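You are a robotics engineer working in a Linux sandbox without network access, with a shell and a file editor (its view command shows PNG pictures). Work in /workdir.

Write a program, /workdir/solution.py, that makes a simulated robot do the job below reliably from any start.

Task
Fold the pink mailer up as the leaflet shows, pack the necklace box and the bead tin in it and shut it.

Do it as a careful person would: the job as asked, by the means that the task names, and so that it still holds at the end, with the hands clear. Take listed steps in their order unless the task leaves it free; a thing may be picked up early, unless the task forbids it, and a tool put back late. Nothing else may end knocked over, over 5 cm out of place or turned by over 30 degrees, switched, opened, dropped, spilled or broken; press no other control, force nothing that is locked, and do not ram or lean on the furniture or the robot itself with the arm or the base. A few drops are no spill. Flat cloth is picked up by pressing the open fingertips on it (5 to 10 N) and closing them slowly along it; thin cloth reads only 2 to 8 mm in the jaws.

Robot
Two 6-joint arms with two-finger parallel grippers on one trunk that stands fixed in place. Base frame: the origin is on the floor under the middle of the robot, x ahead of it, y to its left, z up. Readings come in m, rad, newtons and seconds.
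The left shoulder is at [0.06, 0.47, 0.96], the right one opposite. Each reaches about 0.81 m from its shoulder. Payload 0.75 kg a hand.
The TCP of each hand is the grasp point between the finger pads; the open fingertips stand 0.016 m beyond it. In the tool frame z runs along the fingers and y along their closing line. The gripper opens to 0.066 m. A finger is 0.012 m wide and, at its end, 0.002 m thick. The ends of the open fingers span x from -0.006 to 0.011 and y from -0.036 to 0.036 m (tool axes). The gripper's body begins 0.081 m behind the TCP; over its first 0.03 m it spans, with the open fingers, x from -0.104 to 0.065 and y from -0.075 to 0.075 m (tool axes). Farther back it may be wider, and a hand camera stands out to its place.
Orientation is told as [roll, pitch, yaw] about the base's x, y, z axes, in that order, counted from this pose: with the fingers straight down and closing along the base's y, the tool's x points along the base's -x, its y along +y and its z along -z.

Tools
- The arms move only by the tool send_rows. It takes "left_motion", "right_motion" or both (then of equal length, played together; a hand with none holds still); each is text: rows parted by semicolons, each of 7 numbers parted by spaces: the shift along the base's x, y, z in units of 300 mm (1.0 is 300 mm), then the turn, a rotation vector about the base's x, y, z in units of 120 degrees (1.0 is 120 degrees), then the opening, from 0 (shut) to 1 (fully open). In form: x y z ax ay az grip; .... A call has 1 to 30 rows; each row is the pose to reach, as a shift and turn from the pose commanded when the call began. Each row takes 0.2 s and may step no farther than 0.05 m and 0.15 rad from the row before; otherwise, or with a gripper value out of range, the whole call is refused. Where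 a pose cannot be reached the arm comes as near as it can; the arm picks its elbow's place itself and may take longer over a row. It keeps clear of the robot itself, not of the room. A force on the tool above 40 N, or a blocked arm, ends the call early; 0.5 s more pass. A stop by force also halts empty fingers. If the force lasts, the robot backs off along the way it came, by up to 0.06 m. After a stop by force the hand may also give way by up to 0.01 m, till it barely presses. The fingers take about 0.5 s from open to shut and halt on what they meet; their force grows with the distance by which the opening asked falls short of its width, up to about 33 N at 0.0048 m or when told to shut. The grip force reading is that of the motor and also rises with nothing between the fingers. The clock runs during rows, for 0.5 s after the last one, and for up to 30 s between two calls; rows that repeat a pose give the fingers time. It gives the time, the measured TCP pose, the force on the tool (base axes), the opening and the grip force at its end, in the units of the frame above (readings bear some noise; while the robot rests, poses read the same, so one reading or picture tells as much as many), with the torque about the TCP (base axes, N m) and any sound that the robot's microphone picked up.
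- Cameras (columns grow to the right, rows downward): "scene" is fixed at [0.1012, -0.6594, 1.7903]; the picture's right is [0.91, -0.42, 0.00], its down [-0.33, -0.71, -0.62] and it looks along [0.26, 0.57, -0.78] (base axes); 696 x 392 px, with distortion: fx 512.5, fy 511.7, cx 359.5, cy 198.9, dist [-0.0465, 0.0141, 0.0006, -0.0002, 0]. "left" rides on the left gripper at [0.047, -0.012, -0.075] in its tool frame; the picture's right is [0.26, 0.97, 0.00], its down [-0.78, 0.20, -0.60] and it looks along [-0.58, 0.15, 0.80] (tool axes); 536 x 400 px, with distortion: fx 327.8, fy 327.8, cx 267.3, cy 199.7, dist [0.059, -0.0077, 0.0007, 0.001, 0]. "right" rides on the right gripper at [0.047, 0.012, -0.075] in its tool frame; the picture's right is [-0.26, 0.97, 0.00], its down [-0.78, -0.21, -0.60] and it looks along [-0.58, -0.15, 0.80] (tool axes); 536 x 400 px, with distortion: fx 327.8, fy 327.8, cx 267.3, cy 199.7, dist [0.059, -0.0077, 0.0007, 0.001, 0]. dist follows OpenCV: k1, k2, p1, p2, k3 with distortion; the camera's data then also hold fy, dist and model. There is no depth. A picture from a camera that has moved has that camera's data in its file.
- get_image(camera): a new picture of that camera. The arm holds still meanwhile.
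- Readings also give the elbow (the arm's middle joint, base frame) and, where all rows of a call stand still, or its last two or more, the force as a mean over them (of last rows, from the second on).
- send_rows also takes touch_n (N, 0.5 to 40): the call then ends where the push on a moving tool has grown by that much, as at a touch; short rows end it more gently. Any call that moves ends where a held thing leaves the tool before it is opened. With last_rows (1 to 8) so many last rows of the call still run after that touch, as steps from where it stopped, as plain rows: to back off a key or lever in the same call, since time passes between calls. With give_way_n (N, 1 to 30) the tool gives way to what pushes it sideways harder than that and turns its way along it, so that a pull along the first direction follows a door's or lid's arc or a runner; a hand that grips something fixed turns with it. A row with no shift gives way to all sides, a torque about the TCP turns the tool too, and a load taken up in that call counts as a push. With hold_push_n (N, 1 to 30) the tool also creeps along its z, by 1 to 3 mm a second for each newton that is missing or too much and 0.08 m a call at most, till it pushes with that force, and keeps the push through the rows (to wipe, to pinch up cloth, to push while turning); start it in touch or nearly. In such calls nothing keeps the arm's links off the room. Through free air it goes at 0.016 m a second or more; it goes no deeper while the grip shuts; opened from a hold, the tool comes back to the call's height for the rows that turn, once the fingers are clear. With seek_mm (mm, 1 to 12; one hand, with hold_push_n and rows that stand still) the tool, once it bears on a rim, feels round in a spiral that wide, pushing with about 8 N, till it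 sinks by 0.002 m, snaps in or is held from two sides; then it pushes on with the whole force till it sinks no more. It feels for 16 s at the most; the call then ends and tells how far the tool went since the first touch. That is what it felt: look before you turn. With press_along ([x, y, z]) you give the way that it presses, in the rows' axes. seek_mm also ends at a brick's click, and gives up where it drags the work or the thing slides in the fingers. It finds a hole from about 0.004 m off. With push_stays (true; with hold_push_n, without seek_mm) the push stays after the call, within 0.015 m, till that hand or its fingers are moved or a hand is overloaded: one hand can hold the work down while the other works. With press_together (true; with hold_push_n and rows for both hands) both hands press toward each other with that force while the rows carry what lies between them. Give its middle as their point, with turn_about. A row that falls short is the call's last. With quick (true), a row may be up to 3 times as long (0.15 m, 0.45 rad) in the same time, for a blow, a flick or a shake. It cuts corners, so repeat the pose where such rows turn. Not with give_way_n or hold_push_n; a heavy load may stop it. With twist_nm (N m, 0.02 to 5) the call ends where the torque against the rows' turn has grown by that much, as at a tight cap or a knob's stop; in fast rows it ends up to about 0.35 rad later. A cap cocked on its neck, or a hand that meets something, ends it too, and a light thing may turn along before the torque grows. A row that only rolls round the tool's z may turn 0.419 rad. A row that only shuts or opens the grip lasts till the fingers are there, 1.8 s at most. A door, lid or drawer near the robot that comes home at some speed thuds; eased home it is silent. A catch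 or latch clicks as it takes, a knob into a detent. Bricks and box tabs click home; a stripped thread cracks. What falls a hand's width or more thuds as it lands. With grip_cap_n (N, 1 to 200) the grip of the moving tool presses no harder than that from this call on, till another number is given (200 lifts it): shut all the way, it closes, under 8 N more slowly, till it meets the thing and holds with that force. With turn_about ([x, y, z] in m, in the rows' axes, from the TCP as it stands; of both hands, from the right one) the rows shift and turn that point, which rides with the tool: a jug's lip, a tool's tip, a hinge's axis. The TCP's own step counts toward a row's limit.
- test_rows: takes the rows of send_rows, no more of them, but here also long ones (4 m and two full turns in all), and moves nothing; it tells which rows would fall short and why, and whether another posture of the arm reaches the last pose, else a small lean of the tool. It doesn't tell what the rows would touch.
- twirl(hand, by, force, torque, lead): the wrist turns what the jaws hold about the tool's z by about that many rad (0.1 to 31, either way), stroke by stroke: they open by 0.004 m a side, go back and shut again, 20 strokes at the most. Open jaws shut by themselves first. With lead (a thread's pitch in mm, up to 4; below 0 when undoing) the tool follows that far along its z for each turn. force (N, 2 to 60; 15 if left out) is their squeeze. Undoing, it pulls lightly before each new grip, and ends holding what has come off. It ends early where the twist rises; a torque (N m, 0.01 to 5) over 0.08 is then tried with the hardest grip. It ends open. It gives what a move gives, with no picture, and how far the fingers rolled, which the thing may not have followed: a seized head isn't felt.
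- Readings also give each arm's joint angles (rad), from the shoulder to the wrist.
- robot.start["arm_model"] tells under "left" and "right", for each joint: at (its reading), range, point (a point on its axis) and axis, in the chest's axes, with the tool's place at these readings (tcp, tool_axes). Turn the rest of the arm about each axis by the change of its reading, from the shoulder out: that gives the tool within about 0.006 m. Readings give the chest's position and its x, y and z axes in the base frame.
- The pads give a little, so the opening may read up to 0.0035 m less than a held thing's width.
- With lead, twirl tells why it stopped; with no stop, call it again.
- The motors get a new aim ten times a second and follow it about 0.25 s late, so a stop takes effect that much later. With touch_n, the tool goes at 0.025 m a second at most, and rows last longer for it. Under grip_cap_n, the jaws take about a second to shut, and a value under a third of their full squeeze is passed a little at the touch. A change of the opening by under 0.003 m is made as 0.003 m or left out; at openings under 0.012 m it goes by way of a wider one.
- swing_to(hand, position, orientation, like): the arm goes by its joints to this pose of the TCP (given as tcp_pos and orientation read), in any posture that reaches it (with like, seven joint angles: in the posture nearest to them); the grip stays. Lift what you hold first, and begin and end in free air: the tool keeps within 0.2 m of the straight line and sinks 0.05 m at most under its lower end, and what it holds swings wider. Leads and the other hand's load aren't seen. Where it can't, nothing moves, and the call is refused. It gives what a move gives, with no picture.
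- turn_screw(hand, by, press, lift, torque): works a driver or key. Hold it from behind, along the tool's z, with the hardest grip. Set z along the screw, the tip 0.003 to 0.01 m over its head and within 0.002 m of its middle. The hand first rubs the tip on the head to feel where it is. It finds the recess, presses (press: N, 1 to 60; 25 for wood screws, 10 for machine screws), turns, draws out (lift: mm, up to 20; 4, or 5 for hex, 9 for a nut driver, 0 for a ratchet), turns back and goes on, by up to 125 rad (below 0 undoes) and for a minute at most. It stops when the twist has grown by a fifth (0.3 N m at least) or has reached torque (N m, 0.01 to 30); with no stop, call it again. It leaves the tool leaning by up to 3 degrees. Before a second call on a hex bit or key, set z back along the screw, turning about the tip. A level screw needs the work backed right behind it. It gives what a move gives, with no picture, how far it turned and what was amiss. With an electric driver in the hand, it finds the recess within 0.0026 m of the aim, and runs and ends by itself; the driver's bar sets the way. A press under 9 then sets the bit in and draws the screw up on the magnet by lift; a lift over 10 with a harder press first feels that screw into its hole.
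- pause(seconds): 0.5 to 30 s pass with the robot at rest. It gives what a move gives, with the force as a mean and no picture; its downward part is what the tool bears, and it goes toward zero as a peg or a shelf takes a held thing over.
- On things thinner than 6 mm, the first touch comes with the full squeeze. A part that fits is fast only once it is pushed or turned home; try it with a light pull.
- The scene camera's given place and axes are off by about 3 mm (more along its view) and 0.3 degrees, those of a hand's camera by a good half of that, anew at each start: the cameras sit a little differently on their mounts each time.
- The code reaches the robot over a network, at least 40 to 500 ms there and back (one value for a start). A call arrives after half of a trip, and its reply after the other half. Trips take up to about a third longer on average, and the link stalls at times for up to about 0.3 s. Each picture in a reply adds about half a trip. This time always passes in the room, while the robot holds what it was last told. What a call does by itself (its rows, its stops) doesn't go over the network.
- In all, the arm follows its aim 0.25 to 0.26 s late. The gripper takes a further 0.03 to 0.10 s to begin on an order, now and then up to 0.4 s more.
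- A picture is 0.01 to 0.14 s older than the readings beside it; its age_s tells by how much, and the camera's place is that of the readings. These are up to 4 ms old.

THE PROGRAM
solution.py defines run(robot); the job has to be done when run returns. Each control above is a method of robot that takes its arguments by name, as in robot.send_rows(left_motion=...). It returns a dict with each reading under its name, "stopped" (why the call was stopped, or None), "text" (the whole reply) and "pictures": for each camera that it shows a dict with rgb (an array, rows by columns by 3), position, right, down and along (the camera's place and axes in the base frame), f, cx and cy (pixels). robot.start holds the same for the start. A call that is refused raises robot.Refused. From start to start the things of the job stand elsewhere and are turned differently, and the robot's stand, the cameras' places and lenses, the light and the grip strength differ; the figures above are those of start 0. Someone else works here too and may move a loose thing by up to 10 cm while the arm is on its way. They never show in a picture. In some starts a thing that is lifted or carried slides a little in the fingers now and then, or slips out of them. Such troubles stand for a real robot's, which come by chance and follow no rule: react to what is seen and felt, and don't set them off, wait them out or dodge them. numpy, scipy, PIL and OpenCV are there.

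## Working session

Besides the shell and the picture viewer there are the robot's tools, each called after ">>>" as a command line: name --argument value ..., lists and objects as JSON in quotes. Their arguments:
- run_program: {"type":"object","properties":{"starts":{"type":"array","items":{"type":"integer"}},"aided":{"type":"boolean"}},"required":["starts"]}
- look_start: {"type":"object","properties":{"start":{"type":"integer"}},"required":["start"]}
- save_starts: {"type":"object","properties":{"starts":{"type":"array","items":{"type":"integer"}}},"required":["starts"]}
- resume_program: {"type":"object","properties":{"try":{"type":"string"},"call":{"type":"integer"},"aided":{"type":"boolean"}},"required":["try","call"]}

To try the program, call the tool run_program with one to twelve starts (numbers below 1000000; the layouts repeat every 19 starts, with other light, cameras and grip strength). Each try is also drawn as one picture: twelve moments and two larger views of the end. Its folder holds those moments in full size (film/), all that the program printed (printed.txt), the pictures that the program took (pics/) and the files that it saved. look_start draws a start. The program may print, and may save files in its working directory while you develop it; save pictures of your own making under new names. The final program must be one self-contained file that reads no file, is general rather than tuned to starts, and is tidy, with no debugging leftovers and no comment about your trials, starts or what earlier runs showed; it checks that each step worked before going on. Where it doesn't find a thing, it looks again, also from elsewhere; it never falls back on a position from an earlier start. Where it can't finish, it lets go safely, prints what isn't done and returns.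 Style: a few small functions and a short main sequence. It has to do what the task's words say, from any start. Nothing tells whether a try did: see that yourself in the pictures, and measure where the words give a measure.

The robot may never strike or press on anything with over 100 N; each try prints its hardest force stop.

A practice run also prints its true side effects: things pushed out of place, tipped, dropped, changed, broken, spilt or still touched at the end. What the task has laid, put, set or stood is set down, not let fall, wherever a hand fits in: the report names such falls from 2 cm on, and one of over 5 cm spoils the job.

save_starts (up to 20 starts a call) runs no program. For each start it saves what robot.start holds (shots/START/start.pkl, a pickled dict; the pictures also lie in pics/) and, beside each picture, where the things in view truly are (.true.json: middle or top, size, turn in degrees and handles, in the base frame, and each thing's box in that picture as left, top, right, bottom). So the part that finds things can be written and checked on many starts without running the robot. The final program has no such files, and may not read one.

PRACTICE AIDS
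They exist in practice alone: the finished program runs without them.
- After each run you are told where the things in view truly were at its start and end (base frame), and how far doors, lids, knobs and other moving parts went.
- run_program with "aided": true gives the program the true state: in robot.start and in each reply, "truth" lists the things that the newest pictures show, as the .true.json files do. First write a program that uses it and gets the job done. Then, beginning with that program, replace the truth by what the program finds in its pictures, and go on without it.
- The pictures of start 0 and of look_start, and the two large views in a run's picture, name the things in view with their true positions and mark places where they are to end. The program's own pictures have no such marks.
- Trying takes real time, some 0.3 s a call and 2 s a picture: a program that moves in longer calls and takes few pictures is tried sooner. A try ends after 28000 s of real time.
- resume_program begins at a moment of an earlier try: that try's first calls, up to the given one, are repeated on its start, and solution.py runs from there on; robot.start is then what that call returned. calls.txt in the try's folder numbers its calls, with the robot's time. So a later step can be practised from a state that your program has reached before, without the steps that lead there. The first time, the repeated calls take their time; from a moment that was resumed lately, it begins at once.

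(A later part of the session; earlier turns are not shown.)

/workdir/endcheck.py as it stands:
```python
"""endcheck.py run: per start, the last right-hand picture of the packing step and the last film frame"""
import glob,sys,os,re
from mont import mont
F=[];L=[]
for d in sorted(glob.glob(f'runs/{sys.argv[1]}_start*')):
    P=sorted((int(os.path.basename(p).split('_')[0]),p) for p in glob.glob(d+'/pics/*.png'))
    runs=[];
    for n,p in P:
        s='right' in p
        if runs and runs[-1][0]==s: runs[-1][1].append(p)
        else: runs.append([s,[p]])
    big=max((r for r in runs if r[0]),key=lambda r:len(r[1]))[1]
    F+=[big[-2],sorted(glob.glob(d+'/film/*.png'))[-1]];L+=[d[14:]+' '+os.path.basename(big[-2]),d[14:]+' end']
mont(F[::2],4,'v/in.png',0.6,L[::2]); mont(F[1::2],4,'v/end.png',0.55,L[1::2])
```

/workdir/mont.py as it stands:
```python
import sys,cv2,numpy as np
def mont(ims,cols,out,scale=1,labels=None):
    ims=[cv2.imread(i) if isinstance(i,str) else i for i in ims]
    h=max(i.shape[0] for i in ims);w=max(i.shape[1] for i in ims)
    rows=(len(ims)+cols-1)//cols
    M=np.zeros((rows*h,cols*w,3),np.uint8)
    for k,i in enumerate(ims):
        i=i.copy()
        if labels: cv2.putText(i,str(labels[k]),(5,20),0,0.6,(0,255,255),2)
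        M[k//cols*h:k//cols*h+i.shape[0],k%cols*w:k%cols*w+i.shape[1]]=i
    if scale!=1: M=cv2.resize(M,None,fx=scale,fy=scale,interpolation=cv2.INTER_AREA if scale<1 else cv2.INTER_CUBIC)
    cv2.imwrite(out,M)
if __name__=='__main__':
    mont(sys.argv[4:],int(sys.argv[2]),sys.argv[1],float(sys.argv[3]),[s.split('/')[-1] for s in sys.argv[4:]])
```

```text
truly, parts that move: pink mailer front wall turns from 90 (shut) to 0 (open) degrees: 0 at the start, 0 to 150 on the way, 89.2 at the end; pink mailer left outer wall turns from 90 (shut) to 0 (open) degrees: 0 at the start, -0.2 to 90.4 on the way, 89.6 at the end; pink mailer left front ear turns from 90 (shut) to 0 (open) degrees: -0 at the start, -49 to 160.1 on the way, 89.5 at the end; pink mailer back wall turns from 90 (shut) to 0 (open) degrees: -0 at the start, -0.1 to 145 on the way, 91.2 at the end; pink mailer left wall top turns from 90 (shut) to 0 (open) degrees: 0 at the start, 0 to 98 on the way, 91.4 at the end; pink mailer left back ear turns from 90 (shut) to 0 (open) degrees: 0 at the start, -49.5 to 151.5 on the way, 89.6 at the end; pink mailer right outer wall turns from 90 (shut) to 0 (open) degrees: 0 at the start, -4.8 to 90.4 on the way, 89.6 at the end; pink mailer right front ear turns from 90 (shut) to 0 (open) degrees: -0 at the start, -35.4 to 150.5 on the way, 89.5 at the end
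The mailer is folded, packed and shut.

start 242927: the program ran to its end; ended at 2191 s after 1017 calls; force stops 0; side effects: none; picture: runs/084_start242927/film.png
truly, at the start (base frame, m): pink mailer middle [0.364, 0.176, 0.741], turned -63.0 degrees; necklace box middle [0.347, -0.132, 0.758], turned -18.0 degrees; pink mailer inside top [0.368, 0.178, 0.743], turned -63.0 degrees; bead tin middle [0.307, -0.228, 0.757], turned 158.0 degrees; blue bead board middle [0.331, -0.169, 0.744], turned -22.0 degrees; pink mailer right inner wall middle [0.455, -0.001, 0.741], turned to 0.0 degrees (shut 90.0, open 0.0); pink mailer back wall middle [0.447, 0.218, 0.741], turned to -0.0 degrees (shut 90.0, open 0.0); pink mailer front wall middle [0.282, 0.134, 0.741], turned to 0.0 degrees (shut 90.0, open 0.0); pink mailer right front ear middle [0.338, 0.025, 0.741], turned to -0.0 degrees (shut 90.0, open 0.0); pink mailer right wall top middle [0.439, 0.029, 0.741], turned to 0.0 degrees (shut 90.0, open 0.0); pink mailer left outer wall middle [0.305, 0.292, 0.741], turned to 0.0 degrees (shut 90.0, open 0.0); pink mailer left back ear middle [0.391, 0.327, 0.741], turned to 0.0 degrees (shut 90.0, open 0.0); pink mailer right outer wall middle [0.423, 0.06, 0.741], turned to 0.0 degrees (shut 90.0, open 0.0); pink mailer left front ear middle [0.227, 0.243, 0.741], turned to -0.0 degrees (shut 90.0, open 0.0); pink mailer left wall top middle [0.29, 0.323, 0.741], turned to 0.0 degrees (shut 90.0, open 0.0); pink mailer right back ear middle [0.502, 0.109, 0.741], turned to 0.0 degrees (shut 90.0, open 0.0)
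truly, at the end (base frame, m): pink mailer middle [0.325, 0.086, 0.741], turned -68.0 degrees; blue bead board middle [0.331, -0.169, 0.744], turned -22.0 degrees; pink mailer right wall top middle [0.36, -0.002, 0.804], turned to 91.0 degrees (shut 90.0, open 0.0); pink mailer right outer wall middle [0.362, -0.005, 0.773], turned to 89.6 degrees (shut 90.0, open 0.0); pink mailer left wall top middle [0.289, 0.175, 0.804], turned to 90.6 degrees (shut 90.0, open 0.0); pink mailer right lid wing middle [0.357, 0.006, 0.779], turned to 91.4 degrees (shut 90.0, open 0.0); pink mailer right inner wall middle [0.359, 0.002, 0.773], turned to 88.4 degrees (shut 90.0, open 0.0); pink mailer left outer wall middle [0.288, 0.178, 0.773], turned to 89.6 degrees (shut 90.0, open 0.0); pink mailer left inner wall middle [0.29, 0.171, 0.773], turned to 88.8 degrees (shut 90.0, open 0.0); pink mailer left lid wing middle [0.293, 0.165, 0.779], turned to 94.5 degrees (shut 90.0, open 0.0); pink mailer front wall middle [0.267, 0.063, 0.773], turned to 89.2 degrees (shut 90.0, open 0.0); pink mailer tuck flap middle [0.27, 0.064, 0.772], turned to 88.6 degrees (shut 90.0, open 0.0); pink mailer lid middle [0.325, 0.086, 0.802], turned to 91.0 degrees (shut 90.0, open 0.0); pink mailer back wall middle [0.381, 0.109, 0.773], turned to 91.2 degrees (shut 90.0, open 0.0); teal t-shirt middle [0.68, -0.287, 0.772], its own corners (two of the hem, then the upper outer ends) [[0.684, -0.366, 0.741], [0.676, -0.294, 0.741], [0.778, -0.238, 0.741], [0.603, -0.342, 0.741]], the middle of its top edge [0.702, -0.203, 0.745], 20% lying open
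truly, parts that move: pink mailer right inner wall turns from 90 (shut) to 0 (open) degrees: 0 at the start, 0 to 105.2 on the way, 88.4 at the end; pink mailer back wall turns from 90 (shut) to 0 (open) degrees: -0 at the start, -0.2 to 147.9 on the way, 91.2 at the end; pink mailer front wall turns from 90 (shut) to 0 (open) degrees: 0 at the start, -0.7 to 152.2 on the way, 89.2 at the end; pink mailer right front ear turns from 90 (shut) to 0 (open) degrees: -0 at the start, -44.1 to 150.4 on the way, 89.5 at the end; pink mailer right wall top turns from 90 (shut) to 0 (open) degrees: 0 at the start, -0.3 to 98.4 on the way, 91 at the end; pink mailer left outer wall turns from 90 (shut) to 0 (open) degrees: 0 at the start, -0.6 to 90.4 on the way, 89.6 at the end; pink mailer left back ear turns from 90 (shut) to 0 (open) degrees: 0 at the start, -51.6 to 152.5 on the way, 89.6 at the end; pink mailer right outer wall turns from 90 (shut) to 0 (open) degrees: 0 at the start, -3.9 to 90.4 on the way, 89.6 at the end
The mailer is folded, packed and shut.
```

```bash
cd /workdir; python3 endcheck.py 084; cp v/in.png v/in_084.png; cp v/end.png v/end_084.png; cmp solution.py runs/084_start242927/solution.py && echo same
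```

```text
same
```

View /workdir/v/in_084.png

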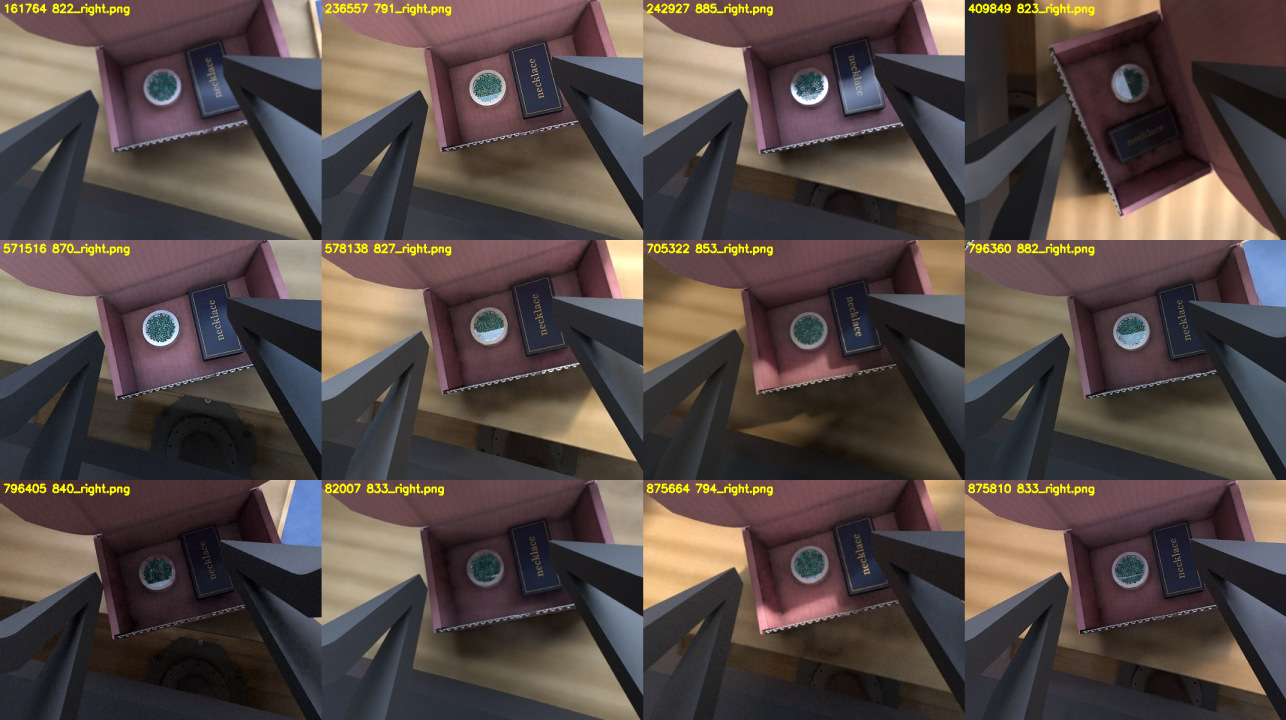

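View /workdir/v/end_084.png

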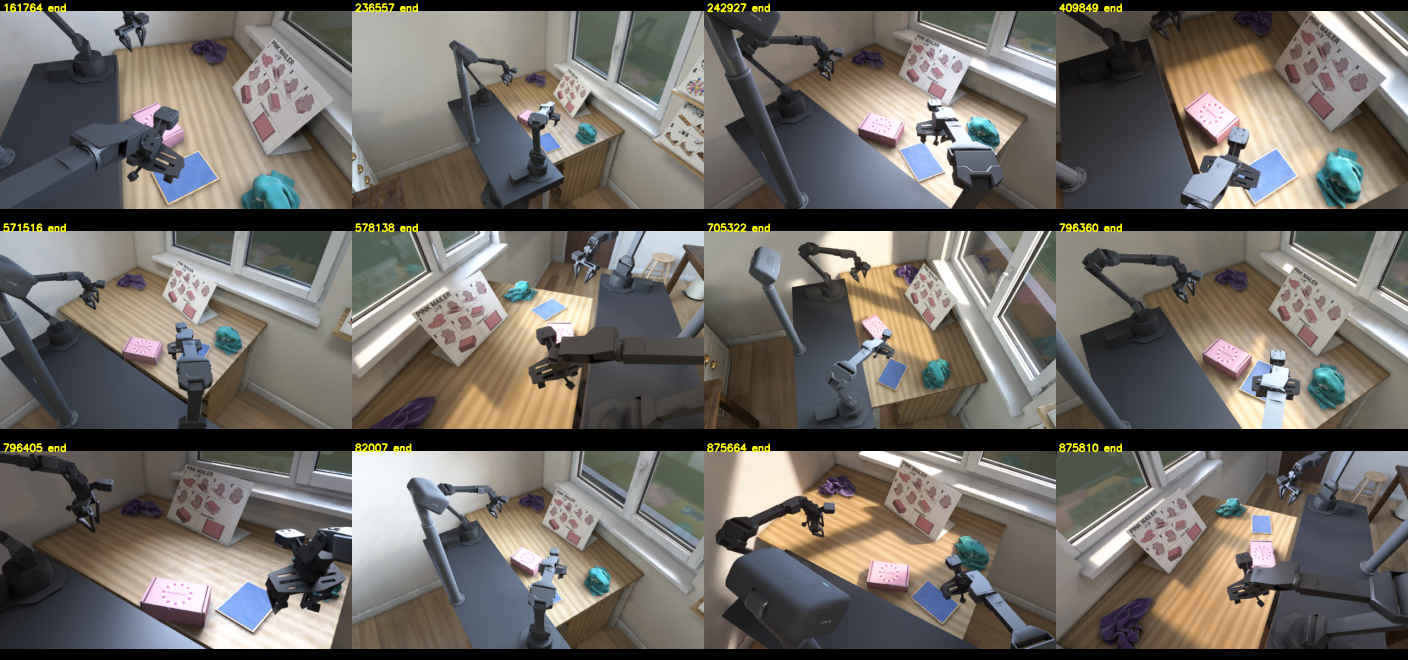

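```bash
cd /workdir; ls v | grep -i -E 'leaf' ; ls runs/084_start796405/film
```

```text
00_0s.png
01_59s.png
02_115s.png
03_191s.png
04_301s.png
05_485s.png
06_701s.png
07_966s.png
08_1208s.png
09_1488s.png
10_1744s.png
11_2102s.png
```

View /workdir/runs/084_start796405/film.png

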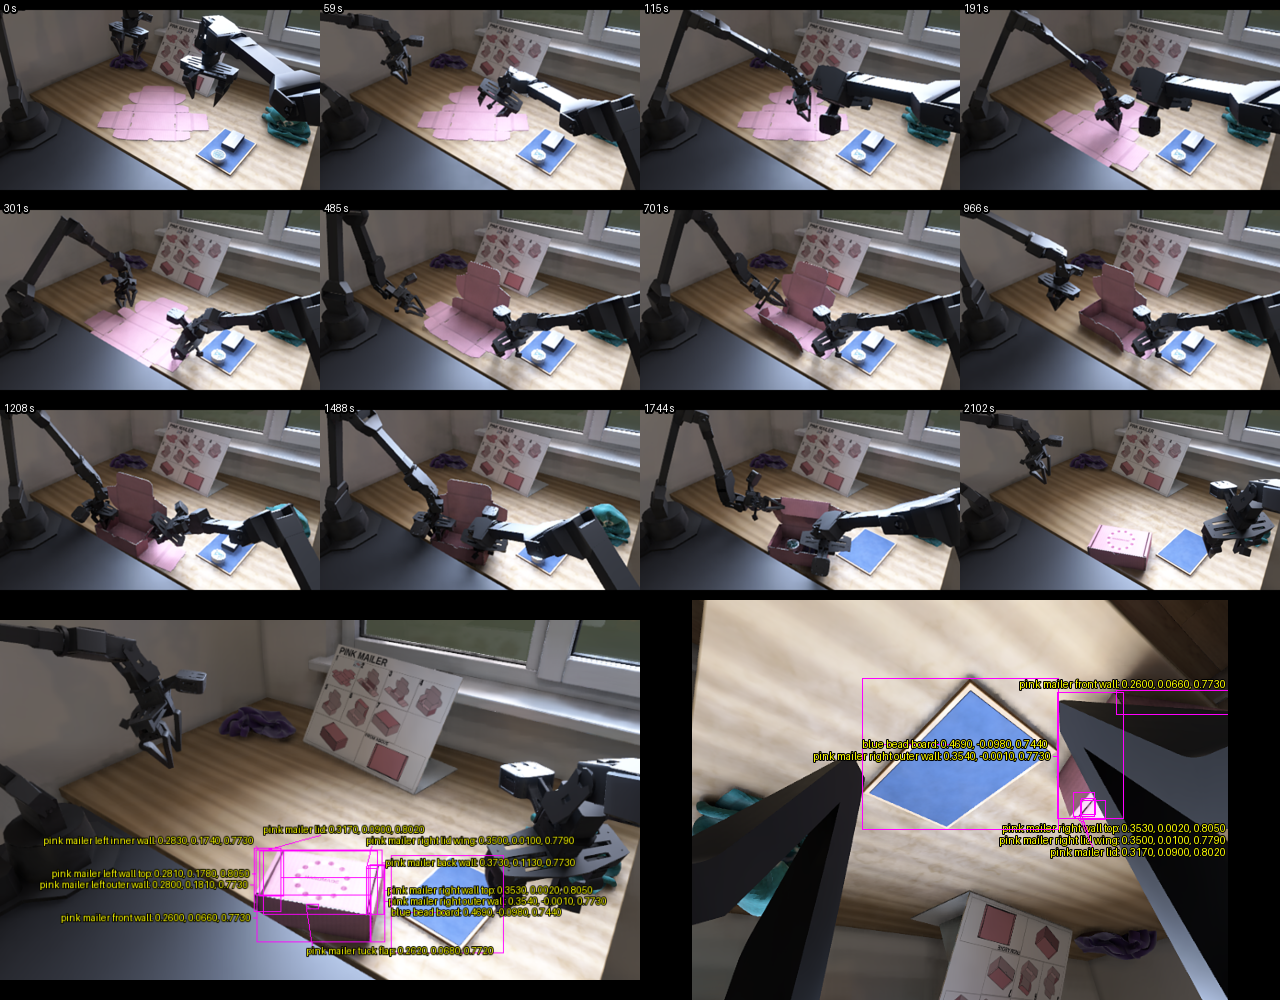

